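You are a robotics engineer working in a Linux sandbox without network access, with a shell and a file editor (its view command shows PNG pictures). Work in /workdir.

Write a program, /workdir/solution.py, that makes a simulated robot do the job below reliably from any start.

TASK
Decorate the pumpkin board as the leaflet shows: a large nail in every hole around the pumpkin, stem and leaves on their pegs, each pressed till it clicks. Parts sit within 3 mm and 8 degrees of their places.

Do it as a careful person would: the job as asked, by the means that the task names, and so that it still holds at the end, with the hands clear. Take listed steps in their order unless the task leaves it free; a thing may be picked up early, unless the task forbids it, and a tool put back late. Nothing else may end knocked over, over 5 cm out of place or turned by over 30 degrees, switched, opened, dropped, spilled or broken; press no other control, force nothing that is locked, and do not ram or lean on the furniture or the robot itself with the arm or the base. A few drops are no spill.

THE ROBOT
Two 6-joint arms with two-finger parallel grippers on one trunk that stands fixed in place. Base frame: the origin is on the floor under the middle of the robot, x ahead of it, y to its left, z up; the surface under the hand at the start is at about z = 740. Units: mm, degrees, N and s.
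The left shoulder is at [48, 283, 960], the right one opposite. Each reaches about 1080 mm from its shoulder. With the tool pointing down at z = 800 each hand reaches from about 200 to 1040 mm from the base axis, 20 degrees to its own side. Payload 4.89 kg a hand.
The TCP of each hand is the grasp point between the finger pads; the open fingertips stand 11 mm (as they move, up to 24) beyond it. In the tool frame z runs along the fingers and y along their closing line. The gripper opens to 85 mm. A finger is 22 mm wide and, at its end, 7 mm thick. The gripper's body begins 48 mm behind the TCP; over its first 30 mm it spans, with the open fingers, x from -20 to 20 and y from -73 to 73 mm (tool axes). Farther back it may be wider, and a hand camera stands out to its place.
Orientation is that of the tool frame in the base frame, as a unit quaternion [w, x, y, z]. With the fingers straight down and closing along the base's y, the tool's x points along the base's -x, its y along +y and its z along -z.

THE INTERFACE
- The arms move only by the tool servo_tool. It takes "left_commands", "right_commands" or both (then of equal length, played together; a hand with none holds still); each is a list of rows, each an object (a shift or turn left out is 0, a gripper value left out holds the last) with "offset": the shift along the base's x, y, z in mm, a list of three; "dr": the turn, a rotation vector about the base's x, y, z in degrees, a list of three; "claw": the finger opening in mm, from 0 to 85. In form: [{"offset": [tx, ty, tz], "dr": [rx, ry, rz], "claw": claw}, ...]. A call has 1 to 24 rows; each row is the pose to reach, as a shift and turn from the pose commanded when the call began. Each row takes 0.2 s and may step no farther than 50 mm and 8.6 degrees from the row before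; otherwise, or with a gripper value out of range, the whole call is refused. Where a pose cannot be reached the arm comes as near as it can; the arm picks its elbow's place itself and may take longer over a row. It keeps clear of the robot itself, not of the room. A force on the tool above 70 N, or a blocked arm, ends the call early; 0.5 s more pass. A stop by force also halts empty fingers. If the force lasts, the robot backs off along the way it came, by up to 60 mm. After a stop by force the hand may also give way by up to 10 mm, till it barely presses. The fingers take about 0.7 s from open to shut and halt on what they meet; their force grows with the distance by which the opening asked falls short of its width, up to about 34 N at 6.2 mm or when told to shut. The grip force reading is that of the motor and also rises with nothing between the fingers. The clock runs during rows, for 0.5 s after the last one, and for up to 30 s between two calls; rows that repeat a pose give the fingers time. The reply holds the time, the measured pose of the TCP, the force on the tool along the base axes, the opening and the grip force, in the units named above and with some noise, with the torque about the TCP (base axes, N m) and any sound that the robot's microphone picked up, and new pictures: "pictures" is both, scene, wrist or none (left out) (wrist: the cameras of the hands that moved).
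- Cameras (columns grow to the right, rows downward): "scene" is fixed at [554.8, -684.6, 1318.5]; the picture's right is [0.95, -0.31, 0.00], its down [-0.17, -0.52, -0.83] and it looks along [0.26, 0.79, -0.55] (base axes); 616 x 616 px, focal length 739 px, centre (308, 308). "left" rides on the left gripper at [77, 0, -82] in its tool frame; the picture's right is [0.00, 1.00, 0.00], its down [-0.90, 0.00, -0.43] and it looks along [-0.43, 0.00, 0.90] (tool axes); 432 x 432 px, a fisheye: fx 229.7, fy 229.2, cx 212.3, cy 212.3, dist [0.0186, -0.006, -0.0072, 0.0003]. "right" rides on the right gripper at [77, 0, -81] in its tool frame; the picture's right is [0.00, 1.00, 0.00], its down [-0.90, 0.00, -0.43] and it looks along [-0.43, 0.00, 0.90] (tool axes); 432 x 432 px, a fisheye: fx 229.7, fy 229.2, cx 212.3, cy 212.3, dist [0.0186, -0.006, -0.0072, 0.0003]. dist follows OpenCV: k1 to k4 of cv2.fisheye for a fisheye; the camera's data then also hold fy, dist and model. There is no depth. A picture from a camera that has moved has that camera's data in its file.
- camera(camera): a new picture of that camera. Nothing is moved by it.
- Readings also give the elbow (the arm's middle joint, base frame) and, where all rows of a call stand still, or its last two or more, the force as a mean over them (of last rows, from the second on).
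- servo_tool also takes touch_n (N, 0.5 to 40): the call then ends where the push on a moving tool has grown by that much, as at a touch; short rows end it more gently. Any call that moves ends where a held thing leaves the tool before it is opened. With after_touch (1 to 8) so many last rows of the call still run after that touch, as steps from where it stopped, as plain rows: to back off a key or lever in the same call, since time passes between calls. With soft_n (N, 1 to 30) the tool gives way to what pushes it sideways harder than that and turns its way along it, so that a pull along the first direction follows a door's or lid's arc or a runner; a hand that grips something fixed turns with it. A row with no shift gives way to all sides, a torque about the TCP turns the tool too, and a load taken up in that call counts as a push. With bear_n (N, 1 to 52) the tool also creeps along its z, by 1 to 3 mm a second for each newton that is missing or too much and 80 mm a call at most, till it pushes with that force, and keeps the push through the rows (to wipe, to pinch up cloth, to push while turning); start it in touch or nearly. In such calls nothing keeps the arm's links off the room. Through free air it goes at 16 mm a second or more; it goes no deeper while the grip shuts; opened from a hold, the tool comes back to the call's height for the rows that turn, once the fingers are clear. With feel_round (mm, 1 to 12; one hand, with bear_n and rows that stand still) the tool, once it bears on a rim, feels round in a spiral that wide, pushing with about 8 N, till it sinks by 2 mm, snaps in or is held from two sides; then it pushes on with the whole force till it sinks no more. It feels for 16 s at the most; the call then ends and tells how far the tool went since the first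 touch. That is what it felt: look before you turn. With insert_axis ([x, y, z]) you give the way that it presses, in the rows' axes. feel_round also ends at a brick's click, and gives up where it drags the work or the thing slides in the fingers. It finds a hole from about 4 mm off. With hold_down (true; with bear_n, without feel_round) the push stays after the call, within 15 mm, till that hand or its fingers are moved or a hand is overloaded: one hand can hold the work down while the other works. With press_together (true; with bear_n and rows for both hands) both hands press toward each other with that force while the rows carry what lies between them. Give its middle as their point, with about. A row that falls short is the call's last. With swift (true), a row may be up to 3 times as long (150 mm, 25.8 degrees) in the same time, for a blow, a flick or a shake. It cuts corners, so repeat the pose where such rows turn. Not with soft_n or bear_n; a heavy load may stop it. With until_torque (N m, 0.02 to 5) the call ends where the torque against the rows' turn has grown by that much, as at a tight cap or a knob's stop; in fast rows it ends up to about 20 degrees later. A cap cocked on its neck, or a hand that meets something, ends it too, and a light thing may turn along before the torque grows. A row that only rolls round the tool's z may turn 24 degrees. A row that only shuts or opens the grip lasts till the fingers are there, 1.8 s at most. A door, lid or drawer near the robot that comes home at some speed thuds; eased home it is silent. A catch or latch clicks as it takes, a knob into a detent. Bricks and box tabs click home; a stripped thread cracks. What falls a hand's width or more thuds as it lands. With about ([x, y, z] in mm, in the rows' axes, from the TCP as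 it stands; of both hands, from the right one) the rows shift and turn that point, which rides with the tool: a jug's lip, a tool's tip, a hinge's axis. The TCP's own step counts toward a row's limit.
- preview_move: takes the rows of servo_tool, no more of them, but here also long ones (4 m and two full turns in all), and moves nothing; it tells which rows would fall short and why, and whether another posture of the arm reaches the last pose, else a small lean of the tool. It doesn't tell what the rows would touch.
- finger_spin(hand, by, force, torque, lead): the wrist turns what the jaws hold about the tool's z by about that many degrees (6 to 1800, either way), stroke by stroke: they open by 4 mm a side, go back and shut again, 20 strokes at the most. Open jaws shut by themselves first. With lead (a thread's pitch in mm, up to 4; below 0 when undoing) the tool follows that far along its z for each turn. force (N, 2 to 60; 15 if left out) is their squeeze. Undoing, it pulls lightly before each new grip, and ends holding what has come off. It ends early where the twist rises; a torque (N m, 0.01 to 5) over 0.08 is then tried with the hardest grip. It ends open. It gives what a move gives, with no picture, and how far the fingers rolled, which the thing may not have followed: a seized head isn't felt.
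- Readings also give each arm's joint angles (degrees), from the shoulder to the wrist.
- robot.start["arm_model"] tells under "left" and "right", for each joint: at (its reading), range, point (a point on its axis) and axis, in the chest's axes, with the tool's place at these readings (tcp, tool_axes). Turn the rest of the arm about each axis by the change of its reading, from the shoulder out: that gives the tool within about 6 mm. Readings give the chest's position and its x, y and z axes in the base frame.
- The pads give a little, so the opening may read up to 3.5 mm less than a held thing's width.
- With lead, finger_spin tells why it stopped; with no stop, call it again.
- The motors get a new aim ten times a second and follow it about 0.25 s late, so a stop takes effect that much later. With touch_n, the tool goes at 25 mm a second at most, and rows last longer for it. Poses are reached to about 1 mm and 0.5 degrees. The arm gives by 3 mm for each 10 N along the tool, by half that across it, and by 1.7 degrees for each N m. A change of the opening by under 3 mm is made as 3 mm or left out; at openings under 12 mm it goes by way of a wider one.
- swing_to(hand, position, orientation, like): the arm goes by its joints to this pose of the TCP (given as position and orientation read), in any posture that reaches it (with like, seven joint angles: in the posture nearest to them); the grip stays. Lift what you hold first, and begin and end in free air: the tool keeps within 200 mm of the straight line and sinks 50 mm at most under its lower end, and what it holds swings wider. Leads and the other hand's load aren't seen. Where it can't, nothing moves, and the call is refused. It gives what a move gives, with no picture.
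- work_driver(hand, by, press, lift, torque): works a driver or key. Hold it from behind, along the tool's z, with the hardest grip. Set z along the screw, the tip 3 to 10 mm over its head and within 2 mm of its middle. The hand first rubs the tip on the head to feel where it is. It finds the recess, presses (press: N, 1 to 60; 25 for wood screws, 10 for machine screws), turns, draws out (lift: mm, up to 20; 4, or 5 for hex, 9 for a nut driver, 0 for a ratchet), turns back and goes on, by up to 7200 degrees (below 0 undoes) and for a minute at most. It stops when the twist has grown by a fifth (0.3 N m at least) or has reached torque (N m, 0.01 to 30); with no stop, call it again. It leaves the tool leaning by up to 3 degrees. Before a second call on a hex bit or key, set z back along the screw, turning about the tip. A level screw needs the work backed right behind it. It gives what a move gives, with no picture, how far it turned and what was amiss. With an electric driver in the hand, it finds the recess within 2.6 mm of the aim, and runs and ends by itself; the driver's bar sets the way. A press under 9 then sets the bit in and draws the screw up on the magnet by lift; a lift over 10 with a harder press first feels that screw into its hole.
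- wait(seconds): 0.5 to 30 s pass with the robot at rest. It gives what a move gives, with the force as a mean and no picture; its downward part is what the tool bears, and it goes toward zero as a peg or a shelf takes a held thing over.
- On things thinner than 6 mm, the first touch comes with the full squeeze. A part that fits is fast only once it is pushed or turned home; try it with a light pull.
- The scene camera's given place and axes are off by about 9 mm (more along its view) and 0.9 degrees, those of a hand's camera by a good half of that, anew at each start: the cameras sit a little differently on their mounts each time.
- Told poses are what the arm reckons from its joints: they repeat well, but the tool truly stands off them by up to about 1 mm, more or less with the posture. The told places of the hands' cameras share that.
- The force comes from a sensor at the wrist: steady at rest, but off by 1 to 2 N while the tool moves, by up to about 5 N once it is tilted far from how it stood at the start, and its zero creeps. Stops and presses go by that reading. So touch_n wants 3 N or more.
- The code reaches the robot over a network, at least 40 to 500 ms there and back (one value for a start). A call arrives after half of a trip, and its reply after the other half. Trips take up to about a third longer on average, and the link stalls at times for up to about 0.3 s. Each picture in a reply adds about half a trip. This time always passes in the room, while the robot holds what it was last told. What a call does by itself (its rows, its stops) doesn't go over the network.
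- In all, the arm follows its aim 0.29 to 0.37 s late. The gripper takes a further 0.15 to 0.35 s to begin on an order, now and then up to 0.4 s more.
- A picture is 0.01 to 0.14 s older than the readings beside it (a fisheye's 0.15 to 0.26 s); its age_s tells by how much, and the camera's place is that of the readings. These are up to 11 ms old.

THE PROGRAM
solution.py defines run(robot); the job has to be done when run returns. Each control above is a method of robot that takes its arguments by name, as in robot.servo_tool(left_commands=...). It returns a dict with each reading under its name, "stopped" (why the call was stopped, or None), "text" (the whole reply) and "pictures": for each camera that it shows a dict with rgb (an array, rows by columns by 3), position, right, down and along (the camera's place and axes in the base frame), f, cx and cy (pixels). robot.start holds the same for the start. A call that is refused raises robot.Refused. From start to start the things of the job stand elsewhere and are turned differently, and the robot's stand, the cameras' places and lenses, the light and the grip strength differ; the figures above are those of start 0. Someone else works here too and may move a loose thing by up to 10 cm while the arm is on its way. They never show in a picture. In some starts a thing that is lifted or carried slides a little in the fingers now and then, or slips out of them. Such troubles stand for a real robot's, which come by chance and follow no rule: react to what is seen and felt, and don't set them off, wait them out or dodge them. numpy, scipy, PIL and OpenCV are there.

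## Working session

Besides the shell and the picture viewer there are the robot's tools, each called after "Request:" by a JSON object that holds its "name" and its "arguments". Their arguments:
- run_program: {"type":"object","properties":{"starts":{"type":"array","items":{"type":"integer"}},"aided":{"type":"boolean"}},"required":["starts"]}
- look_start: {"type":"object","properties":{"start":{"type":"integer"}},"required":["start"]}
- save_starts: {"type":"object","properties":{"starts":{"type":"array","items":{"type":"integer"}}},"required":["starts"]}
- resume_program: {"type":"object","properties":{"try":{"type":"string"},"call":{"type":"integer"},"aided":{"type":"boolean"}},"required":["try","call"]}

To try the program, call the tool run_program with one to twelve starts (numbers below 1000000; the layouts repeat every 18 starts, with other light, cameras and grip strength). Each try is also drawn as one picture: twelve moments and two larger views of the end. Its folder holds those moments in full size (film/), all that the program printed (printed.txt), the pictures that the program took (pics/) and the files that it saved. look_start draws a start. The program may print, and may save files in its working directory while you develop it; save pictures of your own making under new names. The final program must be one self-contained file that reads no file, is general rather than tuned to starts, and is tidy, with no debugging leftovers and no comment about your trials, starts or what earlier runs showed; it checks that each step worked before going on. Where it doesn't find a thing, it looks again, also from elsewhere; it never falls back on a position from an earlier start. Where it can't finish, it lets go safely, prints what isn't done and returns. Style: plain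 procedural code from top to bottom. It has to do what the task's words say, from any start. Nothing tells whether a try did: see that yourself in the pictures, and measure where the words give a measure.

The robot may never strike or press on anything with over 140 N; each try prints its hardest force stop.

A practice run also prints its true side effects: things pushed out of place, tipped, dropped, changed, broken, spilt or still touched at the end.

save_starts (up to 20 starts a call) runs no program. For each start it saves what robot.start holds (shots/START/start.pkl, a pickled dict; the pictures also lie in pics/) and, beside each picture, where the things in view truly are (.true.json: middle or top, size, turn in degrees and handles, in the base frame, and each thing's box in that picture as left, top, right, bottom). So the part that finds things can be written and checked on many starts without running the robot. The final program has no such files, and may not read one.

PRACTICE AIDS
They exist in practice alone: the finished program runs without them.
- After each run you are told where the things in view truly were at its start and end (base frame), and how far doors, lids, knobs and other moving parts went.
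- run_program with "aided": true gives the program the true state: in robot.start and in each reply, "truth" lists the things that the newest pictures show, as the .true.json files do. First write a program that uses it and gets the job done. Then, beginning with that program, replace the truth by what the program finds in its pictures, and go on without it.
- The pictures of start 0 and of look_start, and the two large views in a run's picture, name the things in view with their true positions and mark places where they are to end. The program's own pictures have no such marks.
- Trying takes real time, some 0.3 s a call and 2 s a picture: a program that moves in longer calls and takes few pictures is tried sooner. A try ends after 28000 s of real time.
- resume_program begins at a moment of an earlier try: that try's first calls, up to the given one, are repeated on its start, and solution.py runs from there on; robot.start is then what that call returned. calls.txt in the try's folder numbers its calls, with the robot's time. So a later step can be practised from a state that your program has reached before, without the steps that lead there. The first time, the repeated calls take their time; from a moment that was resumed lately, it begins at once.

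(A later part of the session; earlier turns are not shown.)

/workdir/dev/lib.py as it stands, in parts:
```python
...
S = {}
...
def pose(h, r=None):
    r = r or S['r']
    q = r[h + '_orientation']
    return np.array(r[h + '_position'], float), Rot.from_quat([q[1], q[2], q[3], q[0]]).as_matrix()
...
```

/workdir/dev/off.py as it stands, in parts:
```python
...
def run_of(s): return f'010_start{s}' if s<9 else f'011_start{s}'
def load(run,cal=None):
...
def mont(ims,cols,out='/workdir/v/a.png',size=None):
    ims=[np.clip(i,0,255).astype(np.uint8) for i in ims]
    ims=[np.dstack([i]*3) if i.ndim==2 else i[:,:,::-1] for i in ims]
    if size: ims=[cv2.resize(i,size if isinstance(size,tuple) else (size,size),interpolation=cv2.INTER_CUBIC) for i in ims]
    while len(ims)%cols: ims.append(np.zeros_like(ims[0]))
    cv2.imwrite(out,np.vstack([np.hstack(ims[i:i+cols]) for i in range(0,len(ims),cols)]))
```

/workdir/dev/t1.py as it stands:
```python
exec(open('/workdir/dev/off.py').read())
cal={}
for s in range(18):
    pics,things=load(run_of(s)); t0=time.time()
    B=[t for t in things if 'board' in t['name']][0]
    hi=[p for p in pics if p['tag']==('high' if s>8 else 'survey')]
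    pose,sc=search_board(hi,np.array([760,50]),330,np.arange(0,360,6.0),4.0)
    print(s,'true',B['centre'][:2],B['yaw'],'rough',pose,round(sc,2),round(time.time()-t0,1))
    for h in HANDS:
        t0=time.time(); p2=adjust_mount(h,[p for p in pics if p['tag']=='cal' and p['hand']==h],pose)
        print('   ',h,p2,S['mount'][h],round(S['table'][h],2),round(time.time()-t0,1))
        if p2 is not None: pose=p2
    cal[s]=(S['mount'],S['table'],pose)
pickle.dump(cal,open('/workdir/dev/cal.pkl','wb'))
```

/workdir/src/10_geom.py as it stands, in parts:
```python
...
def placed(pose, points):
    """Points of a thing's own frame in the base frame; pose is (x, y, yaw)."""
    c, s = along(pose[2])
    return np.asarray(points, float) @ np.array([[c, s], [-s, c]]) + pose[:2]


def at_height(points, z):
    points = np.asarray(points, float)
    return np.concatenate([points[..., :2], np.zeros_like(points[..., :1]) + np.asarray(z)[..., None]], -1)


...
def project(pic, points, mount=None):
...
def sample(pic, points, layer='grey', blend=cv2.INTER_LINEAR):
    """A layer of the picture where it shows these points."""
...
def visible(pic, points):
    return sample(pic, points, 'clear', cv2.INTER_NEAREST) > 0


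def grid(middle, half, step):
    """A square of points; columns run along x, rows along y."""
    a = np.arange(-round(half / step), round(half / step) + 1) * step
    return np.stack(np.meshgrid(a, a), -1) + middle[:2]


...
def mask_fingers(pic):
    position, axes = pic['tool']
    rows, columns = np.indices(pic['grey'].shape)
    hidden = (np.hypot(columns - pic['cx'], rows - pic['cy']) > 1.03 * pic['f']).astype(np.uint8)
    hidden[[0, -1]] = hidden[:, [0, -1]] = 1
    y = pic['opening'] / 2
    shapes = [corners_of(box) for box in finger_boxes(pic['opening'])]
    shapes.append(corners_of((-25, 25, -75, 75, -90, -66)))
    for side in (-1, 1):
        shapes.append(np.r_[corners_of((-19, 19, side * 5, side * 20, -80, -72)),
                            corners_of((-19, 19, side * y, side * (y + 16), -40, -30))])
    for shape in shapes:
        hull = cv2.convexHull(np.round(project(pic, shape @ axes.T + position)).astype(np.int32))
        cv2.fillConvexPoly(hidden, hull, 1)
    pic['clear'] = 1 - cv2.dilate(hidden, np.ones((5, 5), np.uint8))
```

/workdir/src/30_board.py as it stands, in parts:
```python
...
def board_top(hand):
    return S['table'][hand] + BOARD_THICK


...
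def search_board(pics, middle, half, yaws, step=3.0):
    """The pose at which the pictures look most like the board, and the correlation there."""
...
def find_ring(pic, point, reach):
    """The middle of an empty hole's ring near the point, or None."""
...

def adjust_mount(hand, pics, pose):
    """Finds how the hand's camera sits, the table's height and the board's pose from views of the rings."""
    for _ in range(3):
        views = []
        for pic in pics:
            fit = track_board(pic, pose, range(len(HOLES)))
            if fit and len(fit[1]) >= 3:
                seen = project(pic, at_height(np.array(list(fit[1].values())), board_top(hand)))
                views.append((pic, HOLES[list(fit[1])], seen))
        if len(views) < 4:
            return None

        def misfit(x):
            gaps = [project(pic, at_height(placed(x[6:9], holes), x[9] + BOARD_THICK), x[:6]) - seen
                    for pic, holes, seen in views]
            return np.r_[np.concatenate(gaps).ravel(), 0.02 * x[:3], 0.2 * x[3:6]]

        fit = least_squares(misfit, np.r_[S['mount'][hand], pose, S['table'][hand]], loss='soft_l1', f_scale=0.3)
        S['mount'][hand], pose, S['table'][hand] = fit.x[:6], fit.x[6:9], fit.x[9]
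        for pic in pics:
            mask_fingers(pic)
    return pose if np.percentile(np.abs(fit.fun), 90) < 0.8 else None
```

View /workdir/v/a.png

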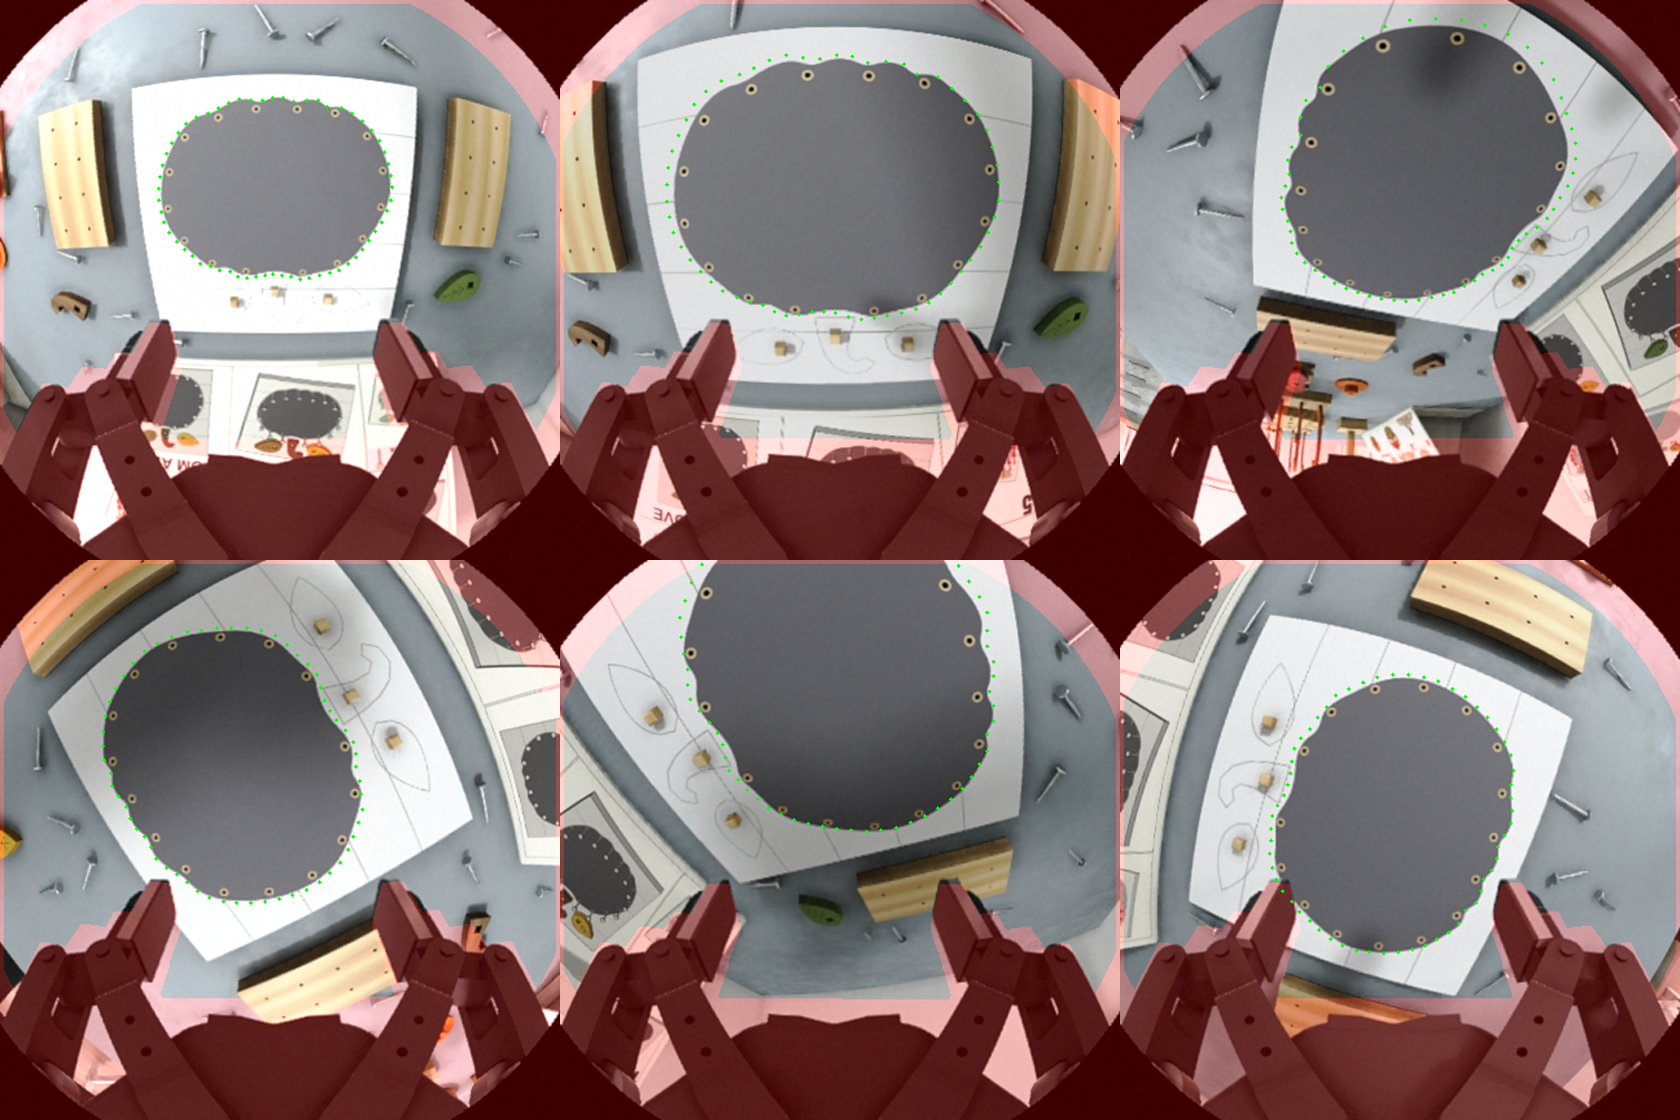

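```bash
cd /workdir; python3 - <<'E'
s=open('src/30_board.py').read()
i=s.index('def adjust_mount')
s=s[:i]+'''def adjust_mount(hand, pics, pose):
    """Finds how the hand's camera sits, the table's height and the board's pose from views of the rings."""
    yaws = pose[2] + np.arange(-9, 10, 3.0)
    poses = [search_board([pic], placed(pose, PUMPKIN_MIDDLE), 30, yaws, 2.0)[0] for pic in pics]
    for reach in (10, 6, 3):
        views = []
        for pic, guess in zip(pics, poses):
            rings = {i: find_ring(pic, placed(guess, hole), reach) for i, hole in enumerate(HOLES)}
            rings = {i: ring for i, ring in rings.items() if ring is not None}
            if len(rings) >= 3:
                seen = project(pic, at_height(np.array(list(rings.values())), board_top(hand)))
                views.append((pic, HOLES[list(rings)], seen))
        if len(views) < min(5, len(pics)):
            return None

        def misfit(x):
            gaps = [project(pic, at_height(placed(x[6:9], holes), x[9] + BOARD_THICK), x[:6]) - seen
                    for pic, holes, seen in views]
            return np.r_[np.concatenate(gaps).ravel(), 0.02 * x[:3], 0.2 * x[3:6]]

        fit = least_squares(misfit, np.r_[S['mount'][hand], pose, S['table'][hand]], loss='soft_l1', f_scale=0.3)
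        S['mount'][hand], pose, S['table'][hand] = fit.x[:6], fit.x[6:9], fit.x[9]
        poses = [pose] * len(pics)
        for pic in pics:
            mask_fingers(pic)
    S['fit'] = (len(fit.fun) // 2, np.percentile(np.abs(fit.fun), 90))
    return pose if np.percentile(np.abs(fit.fun), 90) < 0.8 else None

'''
open('src/30_board.py','w').write(s)
s=open('src/10_geom.py').read()
s=s.replace("np.ones((5, 5), np.uint8))","np.ones((7, 7), np.uint8))").replace("1.03 * pic['f']","1.08 * pic['f']")
open('src/10_geom.py','w').write(s)
s=open('dev/t1.py').read()
s=s.replace("round(time.time()-t0,1))\n        if","S['fit'])\n        if").replace("    print(s,'true',B['centre'][:2],B['yaw'],'rough',pose,round(sc,2),round(time.time()-t0,1))\n","").replace("print('   ',h,p2,","print(s,h[0],p2-[*B['centre'][:2],B['yaw']%360] if p2 is not None else None,")
open('dev/t1.py','w').write(s)
E
python3 dev/t1.py | sed 's/np.float64//'
```

```text
0 r [-0.52 -0.79  0.54] [2.4  3.96 7.44 0.22 0.37 0.24] 739.19 (79, (0.30829804699592683))
0 l [-0.73 -1.06  0.41] [ -2.45  -1.4  -11.05   0.1    0.21   0.17] 739.33 (86, (0.24593126798750975))
1 r [-1.41  1.53  0.07] [-4.92  1.21 -4.35  0.18  0.5  -0.16] 739.76 (95, (0.280663072396166))
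1 l [-1.11  1.24  0.07] [-2.92  0.96 -5.64 -0.22 -0.05  0.05] 739.69 (91, (0.254356304143127))
2 r [ 0.3  -0.31  0.27] [ 3.81 -2.21  8.35 -0.3   0.89 -0.19] 738.69 (59, (0.46317370200030716))
2 l [ 0.43 -0.3   0.23] [ 2.41 -7.11  3.53  0.24  0.4  -0.42] 740.33 (86, (0.46554993391442007))
3 r [-0.24  0.03  0.05] [-2.09 -1.97 -5.65  0.11  0.27 -0.  ] 739.28 (79, (0.3089185025424629))
3 l [-0.43  0.86  0.29] [-7.37  2.74  4.51 -0.56 -0.23  0.17] 739.66 (77, (0.23836176186008526))
4 r [-0.22 -0.36  0.43] [-4.92  4.31 -5.18 -0.3   0.57  0.52] 739.46 (80, (0.2668969923692458))
4 l [ 0.09 -1.29  0.35] [ 1.52 -2.38 -0.8  -0.68  0.13  0.09] 738.92 (89, (0.43608370217688186))
5 r [0.38 0.51 0.2 ] [ 6.84 -2.31  1.78 -0.14  0.43 -0.47] 738.76 (59, (0.20516979254683745))
5 l [0.33 0.43 0.06] [-0.87 -3.41 -5.5  -0.28  0.71 -0.26] 739.44 (48, (0.18711549838981512))
6 r [-0.51 -0.05  0.01] [ 2.4   5.47 -2.56 -0.08 -0.32  0.22] 739.96 (80, (0.30773097852513726))
6 l [-0.16 -0.57  0.19] [-0.36  2.04  5.09  0.17  0.2  -0.27] 739.83 (86, (0.23575828069595564))
7 r [-0.21  0.29  0.28] [-0.75  0.72  5.92 -0.15 -0.09 -0.18] 739.38 (90, (0.2944041129858931))
7 l [ 0.4  -0.17  0.39] [ 5.26  3.55 10.62 -0.44  0.07 -0.61] 739.64 (82, (0.24878798761885734))
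8 r [-0.12 -0.49  0.23] [ 2.5   5.19  5.3   0.2   0.4  -0.11] 739.2 (88, (0.28723986974697624))
8 l [-0.11  0.35  0.71] [-0.86 -4.1  -8.4  -0.19 -0.29 -0.16] 739.84 (77, (0.34264282467980284))
9 r [-0.22 -0.81  0.11] [-2.81 -0.41  3.08 -0.14 -0.84  0.16] 738.69 (90, (0.3812462798942021))
9 l [-0.66 -1.7   0.02] [-5.91  1.03 -0.73  0.88 -0.11 -0.04] 739.17 (71, (0.2675210820864805))
10 r [-0.35 -0.28  0.04] [ 0.73  4.06 -2.3   0.05  0.03  0.21] 739.17 (83, (0.22944274384617813))
10 l [-1.   -0.89  0.08] [-5.1  -1.45 -6.74  0.11 -0.16 -0.18] 738.92 (69, (0.3038731848850517))
11 r [-0.67 -0.49  0.01] [-0.44  2.02 -7.69 -0.64  0.01  0.41] 739.68 (82, (0.4061911403063704))
11 l [-0.63 -0.57  0.2 ] [ 4.27 -2.    5.22  0.03 -0.1  -0.21] 739.43 (86, (0.25362027592746583))
12 r [-0.12 -0.35  0.17] [ 4.19 -1.21  7.93  0.19  0.6   0.26] 738.76 (88, (0.2646734033805842))
12 l [ 0.14 -0.75  0.21] [ 1.89  1.21  3.65  0.2   0.67 -0.42] 739.77 (85, (0.272115267318307))
13 r [-0.2  -0.33  0.23] [ 0.3  -0.45 -3.74 -0.51 -0.05  0.34] 739.22 (60, (0.21475491636084032))
13 l [-0.34 -0.19  0.18] [ 3.4  -2.1  -1.64  0.71 -0.27 -0.05] 740.17 (74, (0.24188797075388493))
14 r [-1.39  0.42  0.27] [-0.51 -0.14  6.96  0.11  0.74  0.39] 739.9 (88, (0.42598301906048874))
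14 l [ 0.68 -0.36  0.01] [ 2.8  -0.17  5.43 -0.54  0.1   0.38] 739.53 (71, (0.2640034251665711))
15 r [-0.76 -0.09  0.42] [ 2.64  7.05 -4.2   0.32  0.36  0.49] 740.53 (59, (0.382790784332073))
15 l [ 0.08 -0.93  0.44] [-2.39  2.3   6.02  0.24 -0.25  0.32] 739.99 (90, (0.5594810048431412))
16 r [-0.14 -0.48  0.08] [ 4.1  -2.6   4.8   0.39  0.2   0.22] 739.51 (70, (0.20409749321359247))
16 l [-0.29 -1.09  0.22] [ 8.71 -3.64 -5.32  0.1  -0.16 -0.27] 740.15 (84, (0.2855598746839065))
17 r [-0.33 -0.29  0.39] [-4.64 -1.29 -2.38  0.18  0.8  -0.16] 739.1 (61, (0.2662391114110335))
17 l [ 0.11 -0.6   0.32] [-8.8  -1.77  7.2  -0.35  0.33 -0.64] 740.77 (88, (0.3253427242892144))
```

```bash
cd /workdir; cat > dev/t3.py <<'E'
exec(open('/workdir/dev/off.py').read())
cal=pickle.load(open('/workdir/dev/cal.pkl','rb'))
X,Y=np.meshgrid(np.arange(1260,340,-2.),np.arange(800,-560,-2.),indexing='ij'); P=np.stack([X,Y],-1)
ims=[]
for s in map(int,sys.argv[1].split(',')):
    pics,things=load(run_of(s),cal[s])
    tot=np.zeros(P.shape[:2]+(3,)); w=np.zeros(P.shape[:2])
    ch=np.zeros(P.shape[:2]+(3,))
    for p in pics:
        Q=at_height(P,740.); d=np.linalg.norm(Q-p['place'],axis=-1)
        k=visible(p,Q)*(d/300)**-8*((p['place'][2]-740)/d)**8
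        c=sample(p,Q,'rgb')
        lg=np.log(p['rgb']+8); med=np.median((lg-lg.mean(2,keepdims=True))[p['clear']>0],0)
        p.setdefault('m',med)
    for h in HANDS:
        m=np.median([p['m'] for p in pics if p['hand']==h and p['tag']!='cal'],0)
        print(s,h,m*100,np.std([p['m'] for p in pics if p['hand']==h and p['tag']!='cal'],0)*100)
        for p in pics:
            if p['hand']!=h: continue
            Q=at_height(P,740.); d=np.linalg.norm(Q-p['place'],axis=-1)
            k=visible(p,Q)*(d/300)**-8*((p['place'][2]-740)/d)**8
            c=sample(p,Q,'rgb'); tot+=k[...,None]*c; w+=k
            lg=np.log(c+8); ch+=k[...,None]*(lg-lg.mean(2,keepdims=True)-m)
    ims+=[tot/(w[...,None]+1e-30),128+1200*ch/(w[...,None]+1e-30)]
mont(ims,2)
E
python3 dev/t3.py 10,11,15,16
```

```text
10 right [-3.87  0.85  3.08] [1.24 0.1  0.81]
10 left [-4.28  0.43  3.78] [0.97 0.14 0.58]
11 right [-1.23 -0.21  1.5 ] [1.27 0.09 0.89]
11 left [ 0.   -0.17  0.19] [1.   0.11 0.65]
15 right [-3.78  0.69  3.12] [1.3  0.09 0.86]
15 left [ 0.67 -0.41 -0.21] [0.94 0.12 0.64]
16 right [-4.55  0.65  3.92] [0.97 0.06 0.45]
16 left [-5.28  0.31  5.02] [1.26 0.14 0.74]
```

View /workdir/v/a.png

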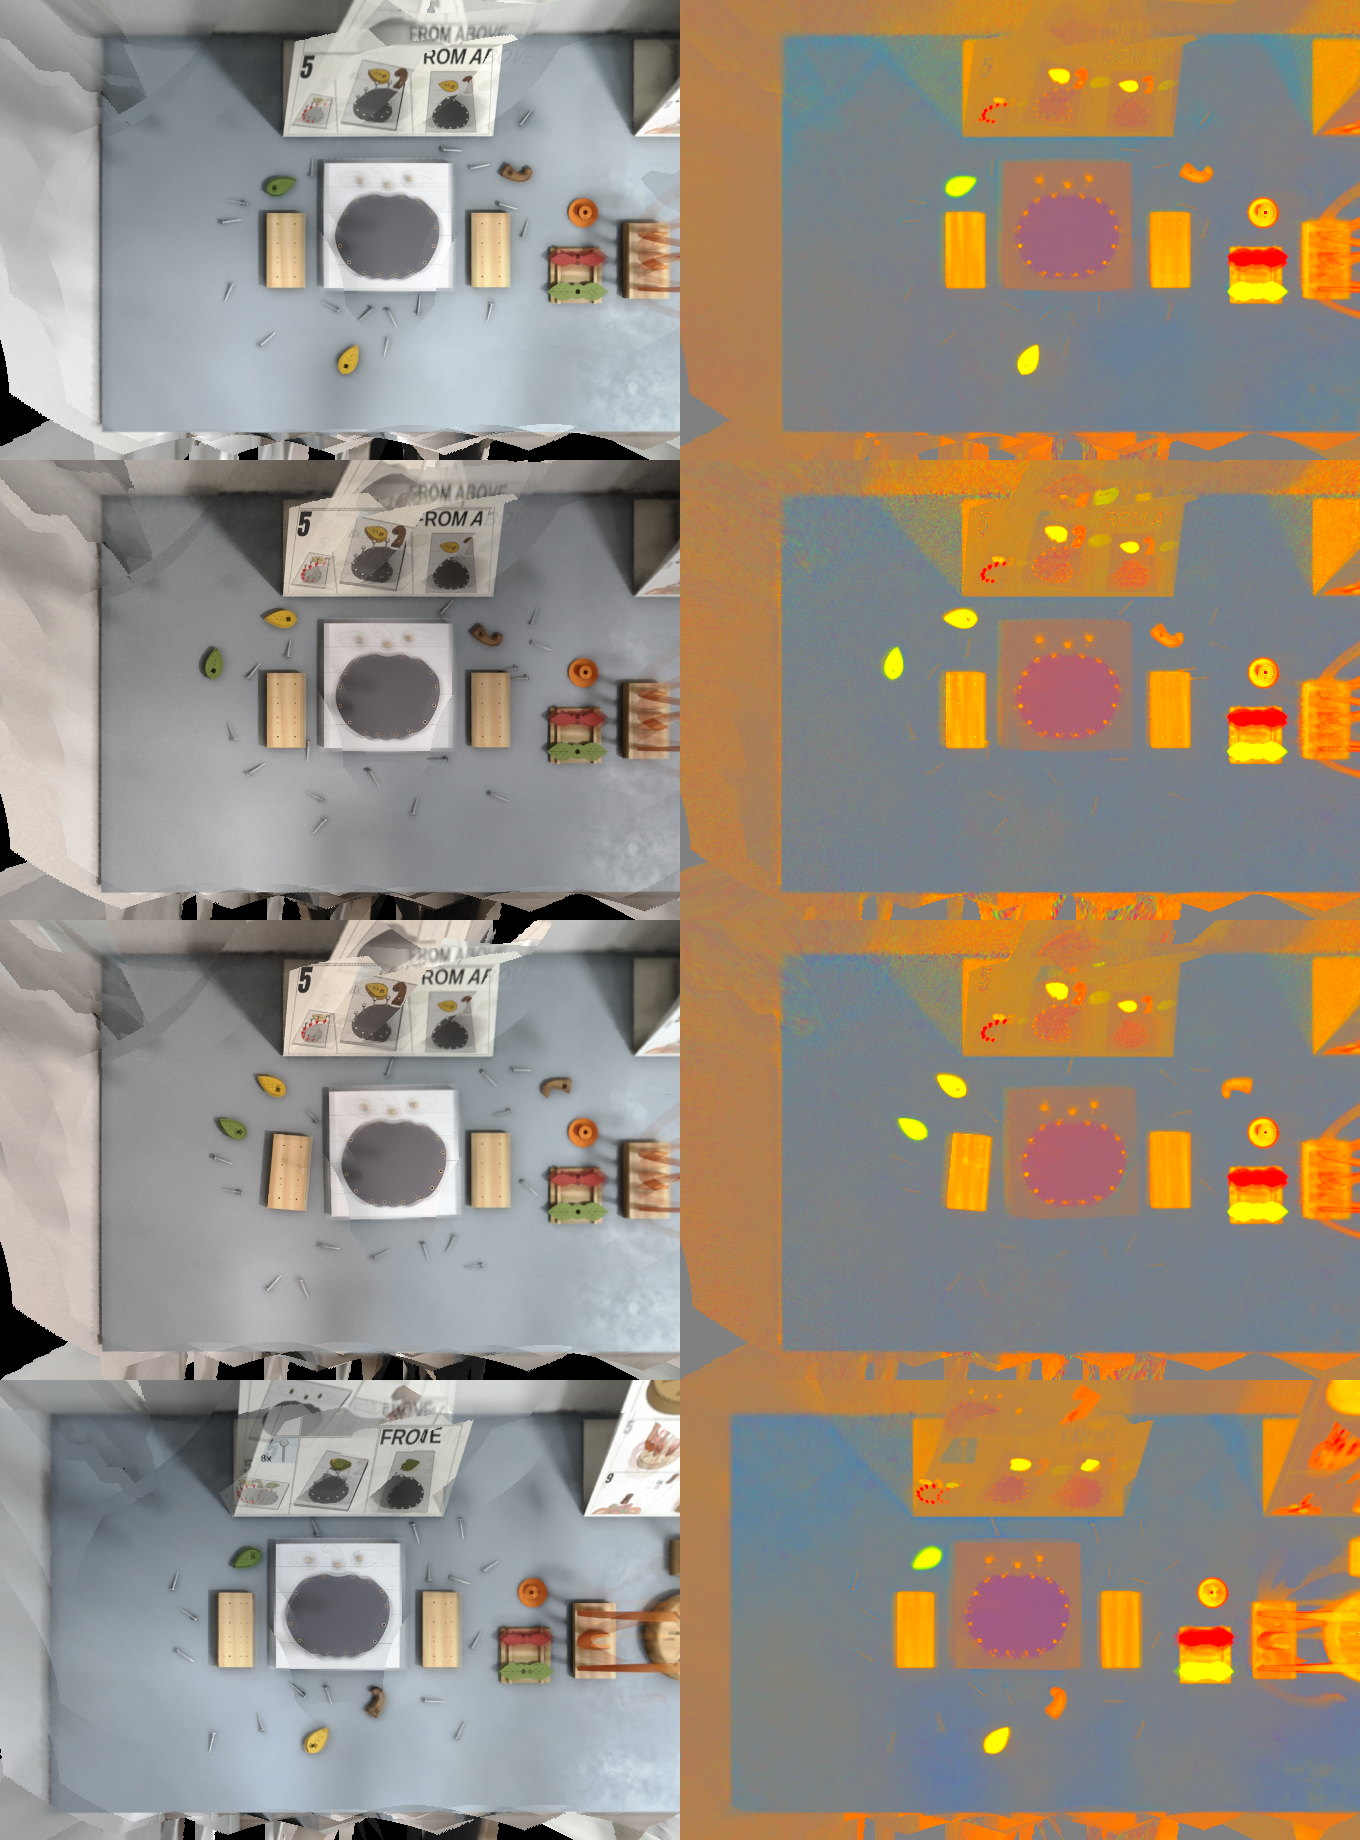

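```bash
cd /workdir; cat > dev/t4.py <<'E'
exec(open('/workdir/dev/off.py').read())
cal=pickle.load(open('/workdir/dev/cal.pkl','rb'))
ims=[]
for s in map(int,sys.argv[1].split(',')):
    pics,things=load(run_of(s),cal[s])
    N=[t for t in things if 'nail' in t['name']]
    B=cal[s][2]
    N.sort(key=lambda t: min(abs(abs(t['centre'][1]-B[1])-155)+max(0,abs(t['centre'][0]-760)-90), 99 if t['centre'][2]<750 else 0))
    for t in N[:2]+N[-1:]:
        c=np.array(t['centre']); G=at_height(grid(c,34,0.5),c[2]+0.5)
        V=sorted([p for p in pics if visible(p,G[::20,::20]).all()],key=lambda p:np.linalg.norm(p['place']-c))[:4]
        for p in V: ims.append(sample(p,G,'rgb',cv2.INTER_CUBIC))
        ims+= [ims[-1]*0]*(4-len(V))
mont(ims,12)
E
python3 dev/t4.py 0,3,4,6,7,9,11,12,13,15,17
```

```text
(no output)
```

View /workdir/v/a.png

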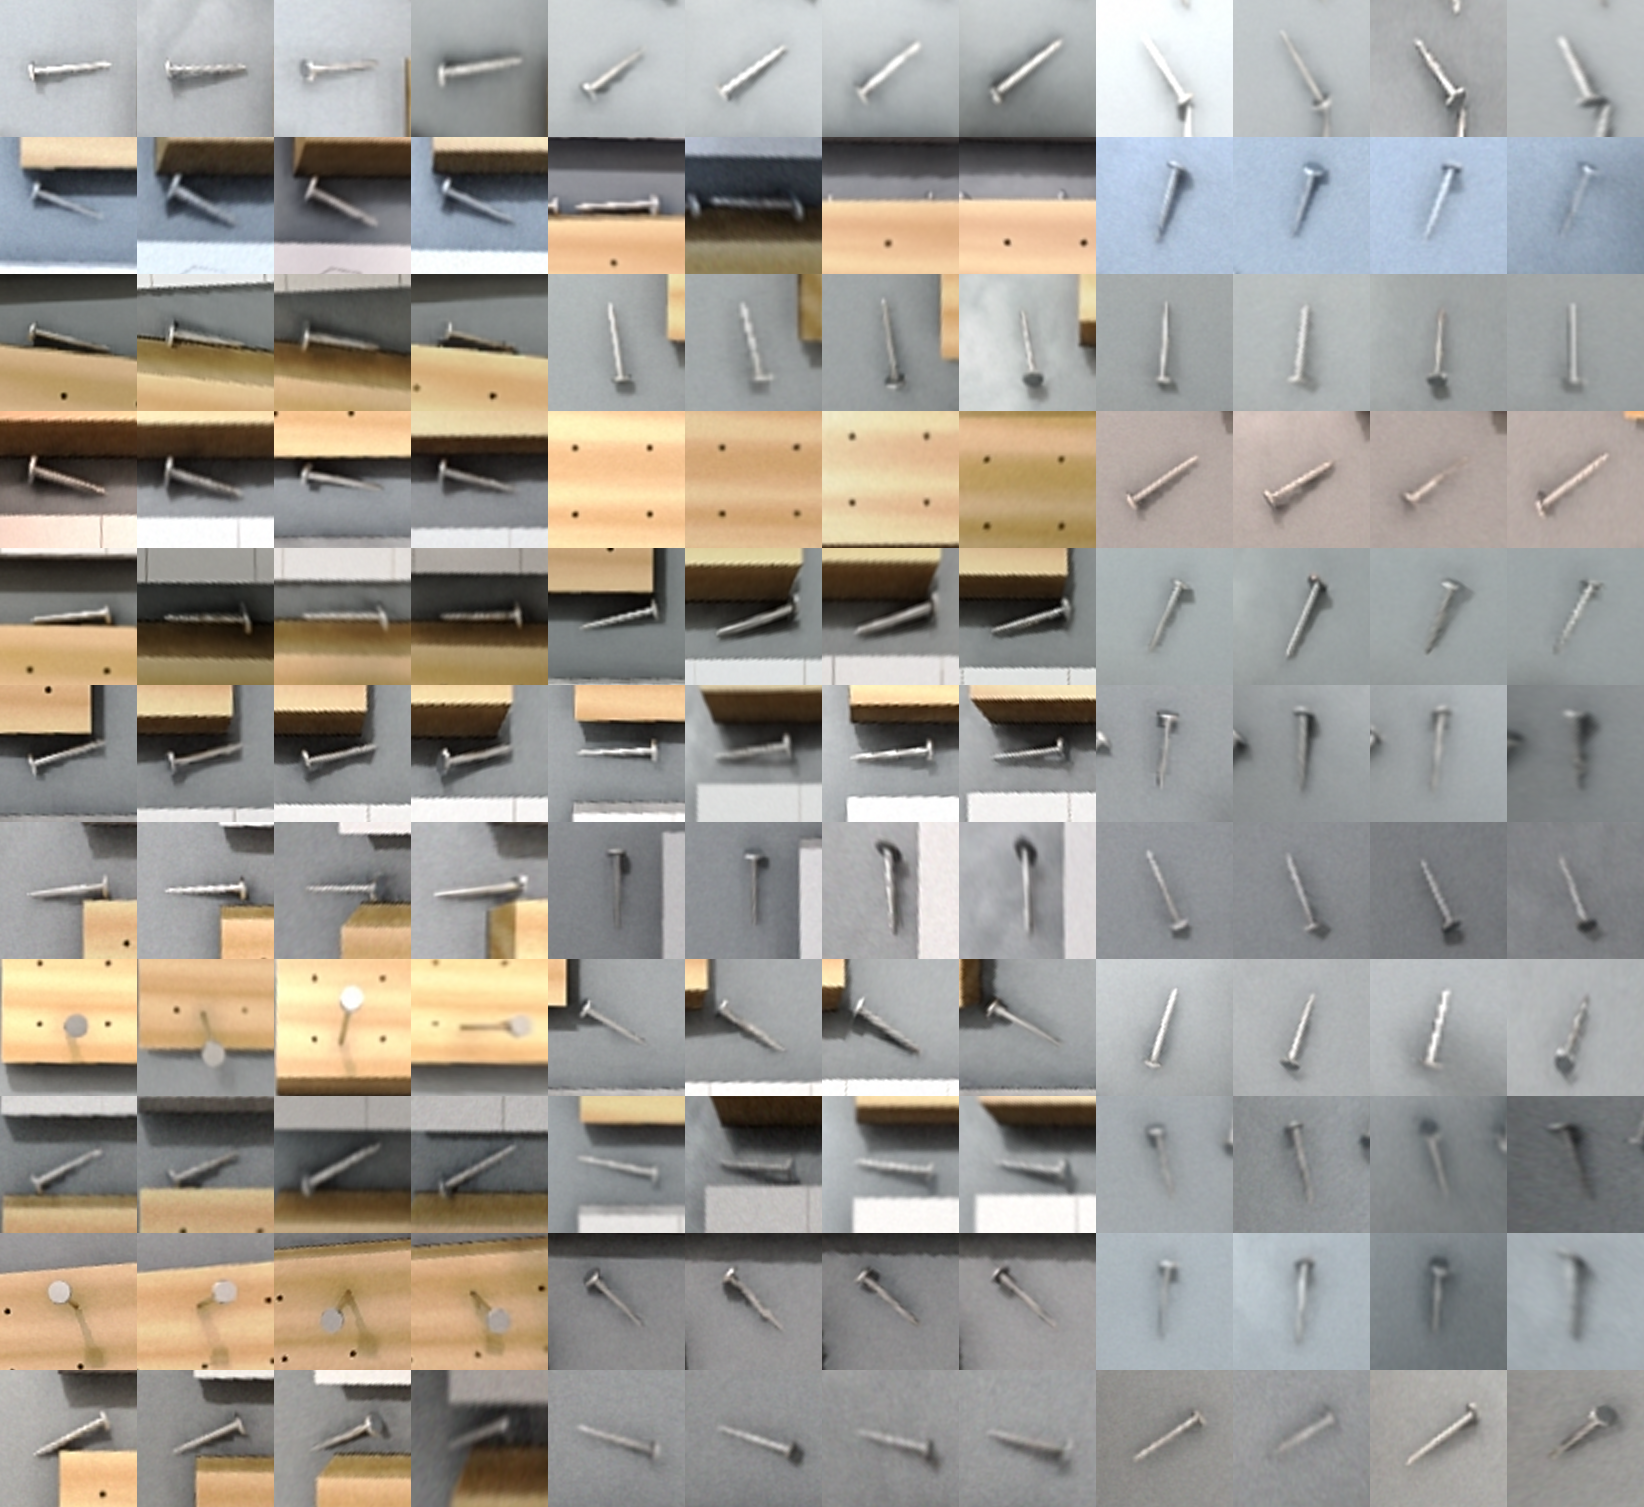

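```bash
cd /workdir; cat > dev/t5.py <<'E'
exec(open('/workdir/dev/off.py').read())
cal=pickle.load(open('/workdir/dev/cal.pkl','rb'))
for s in range(18):
    pics,things=load(run_of(s),cal[s])
    N=[t for t in things if 'nail' in t['name']]
    print(s,len(N),[(t['centre'],t['tilt']) for t in N if t['centre'][2]!=743 or t['tilt']!=84], [(t['name'],t['centre']) for t in things if 'nail' not in t['name'] and 'board' not in t['name']] if s==6 else '')
    if s==6:
        print([t['centre'][:2] for t in N])
        V=[p for p in pics if p['hand']=='left'][:12]
        for p in V:
            for t in N:
                u=project(p,t['centre']); cv2.circle(p['rgb'],tuple(np.round(u).astype(int).tolist()),14,(255,0,0),1)
        mont([V[i]['rgb'] for i in (3,4,7,8)],2,size=600)
E
python3 dev/t5.py
```

```text
0 16 [] 
1 16 [] 
2 16 [] 
3 16 [] 
4 16 [] 
5 16 [] 
6 18 [([760.0, -130.0, 749.0], 0), ([760.0, 280.0, 749.0], 0)] [('curly stem', [981.0, -225.0, 746.0]), ('thick green leaf', [924.0, 245.0, 746.0]), ('thick yellow leaf', [951.0, 365.0, 746.0]), ('round cover', [835.0, -315.0, 749.0]), ('curved rib', [797.0, -431.0, 822.0]), ('curved rib', [683.0, -431.0, 822.0])]
[[850.0, 421.0], [907.0, 313.0], [642.0, 182.0], [578.0, 30.0], [966.0, 96.0], [903.0, -105.0], [790.0, -212.0], [616.0, 116.0], [592.0, -75.0], [647.0, -131.0], [641.0, 23.0], [632.0, -37.0], [706.0, 414.0], [829.0, 346.0], [661.0, 357.0], [771.0, -79.0], [760.0, -130.0], [760.0, 280.0]]
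7 15 [] 
8 16 [] 
9 15 [] 
10 16 [] 
11 16 [] 
12 15 [([720.0, 248.0, 767.0], 0)] 
13 16 [] 
14 18 [([760.0, -180.0, 749.0], 0), ([760.0, 230.0, 749.0], 0)] 
15 16 [([772.0, 205.0, 766.0], 1)] 
16 16 [] 
17 15 [] 
```

View /workdir/v/a.png

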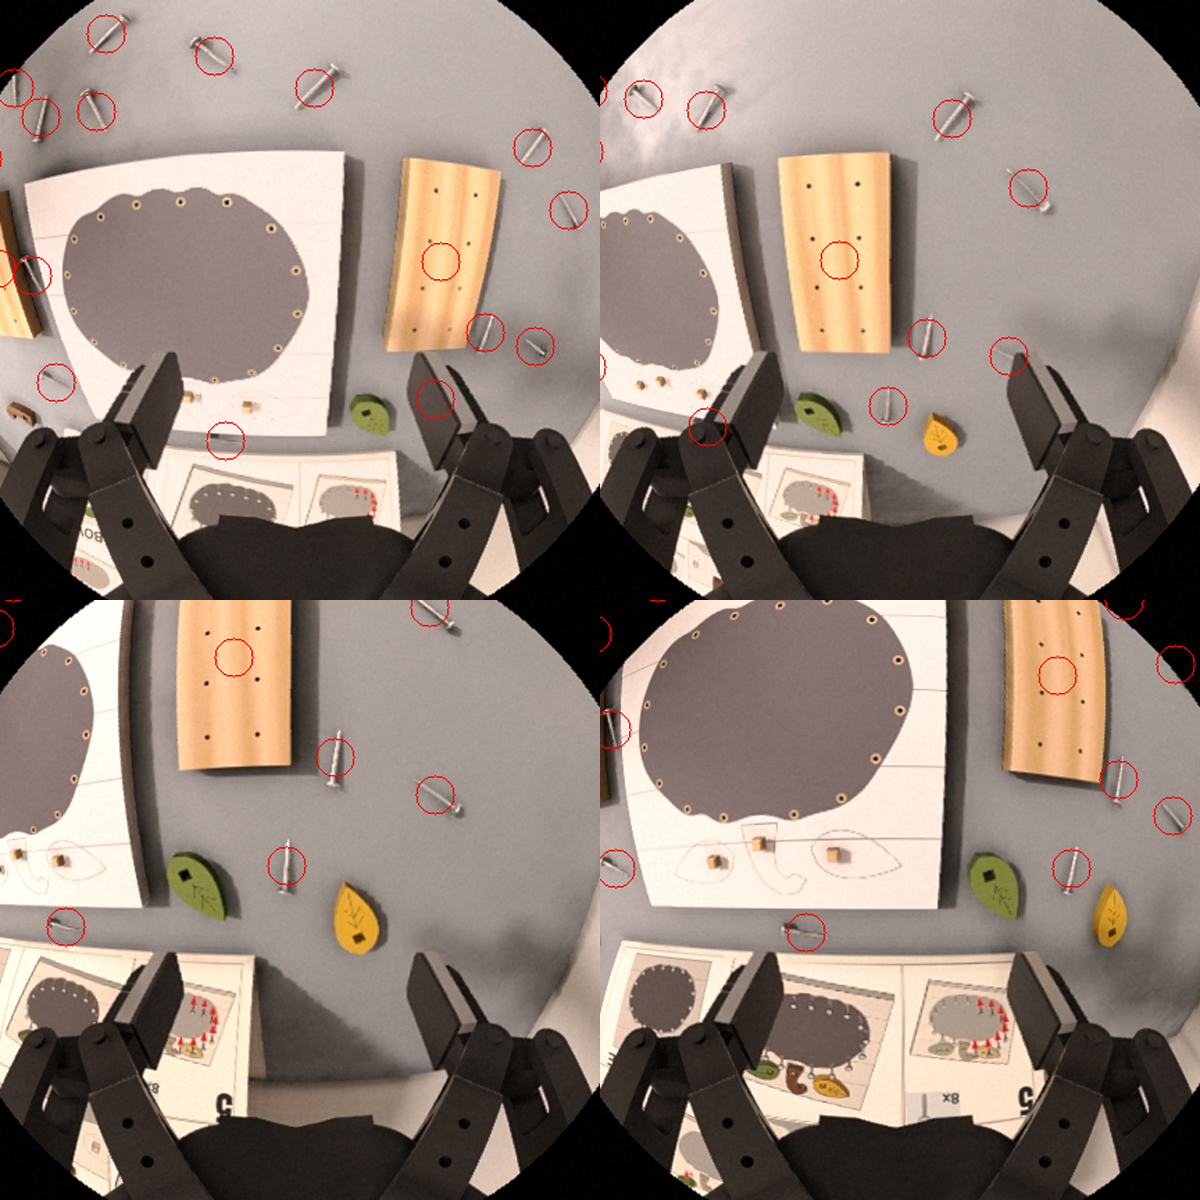

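```bash
cd /workdir; cat > dev/t6.py <<'E'
exec(open('/workdir/dev/off.py').read())
cal=pickle.load(open('/workdir/dev/cal.pkl','rb'))
D={}; seen=set()
for s in range(18):
    pics,things=load(run_of(s),cal[s])
    for t in things:
        if t['name'] not in seen: seen.add(t['name']); print(t['name'],t['size'],t['foot_top_z'])
    ref={}
    for h in HANDS:
        a=np.concatenate([np.log(p['rgb'][::4,::4]+8)[p['clear'][::4,::4]>0] for p in pics if p['hand']==h])
        c=np.c_[a[:,0]-a[:,1],a[:,1]-a[:,2]]; k=c.sum(1)<np.percentile(c.sum(1),50); ref[h]=np.median(c[k],0)
    pts=[(t['name'],np.r_[t['centre'][:2],752]) for t in things if any(k in t['name'] for k in('stem','thick'))]
    B=cal[s][2]; pts+=[('white',np.r_[placed(B,[105,90]),758]),('pumpkin',np.r_[placed(B,[0,-20]),758])]
    y0={6:50,16:100}.get(s,0); pts+=[('wood',np.array([760,-180+y0,758.])),('table',np.array([480,0,740.])),('table',np.array([800,500,740.])),('table',np.array([500,-300,740.]))]
    for n,c in pts:
        G=at_height(grid(c,9,1.5),c[2])
        for p in pics:
            d=c-p['place']
            if np.linalg.norm(d)<330 and visible(p,G).all():
                a=np.log(sample(p,G,'rgb').reshape(-1,3)+8); q=np.c_[a[:,0]-a[:,1],a[:,1]-a[:,2]]-ref[p['hand']]
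                if 'stem' in n: q=q[q.sum(1)>=np.percentile(q.sum(1),60)]
                D.setdefault(n,[]).append(np.r_[np.median(q,0),np.median(a)])
for n,v in D.items():
    v=np.array(v); print(n,len(v)); print('  RG',np.percentile(v[:,0],[0,2,10,50,90,98,100]),'GB',np.percentile(v[:,1],[0,2,10,50,90,98,100]),'RB',np.percentile(v[:,:2].sum(1),[0,2,10,50,90,100]),'hue',np.percentile(np.degrees(np.arctan2(v[:,0],v[:,1])),[2,10,50,90,98]).round())
E
python3 dev/t6.py
```

```text
drilled pumpkin board [250.0, 250.0, 27.0] [740.0, 767.0]
large nail [11.0, 11.0, 40.0] [734.0, 752.0]
curly stem [45.0, 54.0, 12.0] [740.0, 752.0]
thick green leaf [62.0, 34.0, 12.0] [740.0, 752.0]
thick yellow leaf [63.0, 34.0, 12.0] [740.0, 752.0]
round cover [58.0, 58.0, 18.0] [740.0, 758.0]
nail block [72.0, 148.0, 18.0] [740.0, 758.0]
curved rib [93.0, 6.0, 151.0] [747.0, 898.0]
pumpkin board leaflet [420.0, 193.0, 265.0] [740.0, 1005.0]
white 259
  RG [-0.07 -0.01  0.02  0.04  0.05  0.08  0.1 ] GB [-0.04 -0.02  0.01  0.02  0.03  0.11  0.11] RB [-0.1  -0.03  0.03  0.06  0.09  0.2 ] hue [-85.  49.  60.  77. 140.]
pumpkin 378
  RG [0.05 0.05 0.06 0.07 0.09 0.1  0.1 ] GB [-0.04 -0.04 -0.02 -0.    0.01  0.03  0.04] RB [0.01 0.03 0.04 0.06 0.1  0.14] hue [ 73.  80.  93. 107. 120.]
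wood 227
  RG [0.02 0.03 0.12 0.19 0.22 0.23 0.23] GB [0.17 0.21 0.22 0.27 0.31 0.39 0.47] RB [0.19 0.25 0.35 0.46 0.52 0.65] hue [ 8. 24. 34. 38. 41.]
table 175
  RG [-0.01 -0.01 -0.    0.    0.01  0.01  0.02] GB [-0.01 -0.01 -0.    0.    0.01  0.01  0.05] RB [-0.02 -0.02 -0.01  0.    0.01  0.04] hue [-169. -147.   11.  101.  159.]
curly stem 45
  RG [0.13 0.15 0.21 0.31 0.4  0.42 0.42] GB [0.1  0.14 0.17 0.38 0.45 0.47 0.48] RB [0.23 0.29 0.39 0.69 0.83 0.9 ] hue [35. 37. 40. 48. 56.]
thick green leaf 34
  RG [-0.12 -0.12 -0.11 -0.08 -0.05 -0.05 -0.05] GB [0.41 0.43 0.51 0.62 0.66 0.68 0.68] RB [0.36 0.38 0.46 0.53 0.58 0.59] hue [-11. -10.  -7.  -6.  -6.]
thick yellow leaf 12
  RG [0.24 0.24 0.24 0.26 0.27 0.27 0.27] GB [0.97 0.97 1.   1.09 1.18 1.24 1.26] RB [1.24 1.24 1.27 1.34 1.42 1.53] hue [11. 12. 13. 15. 15.]
```

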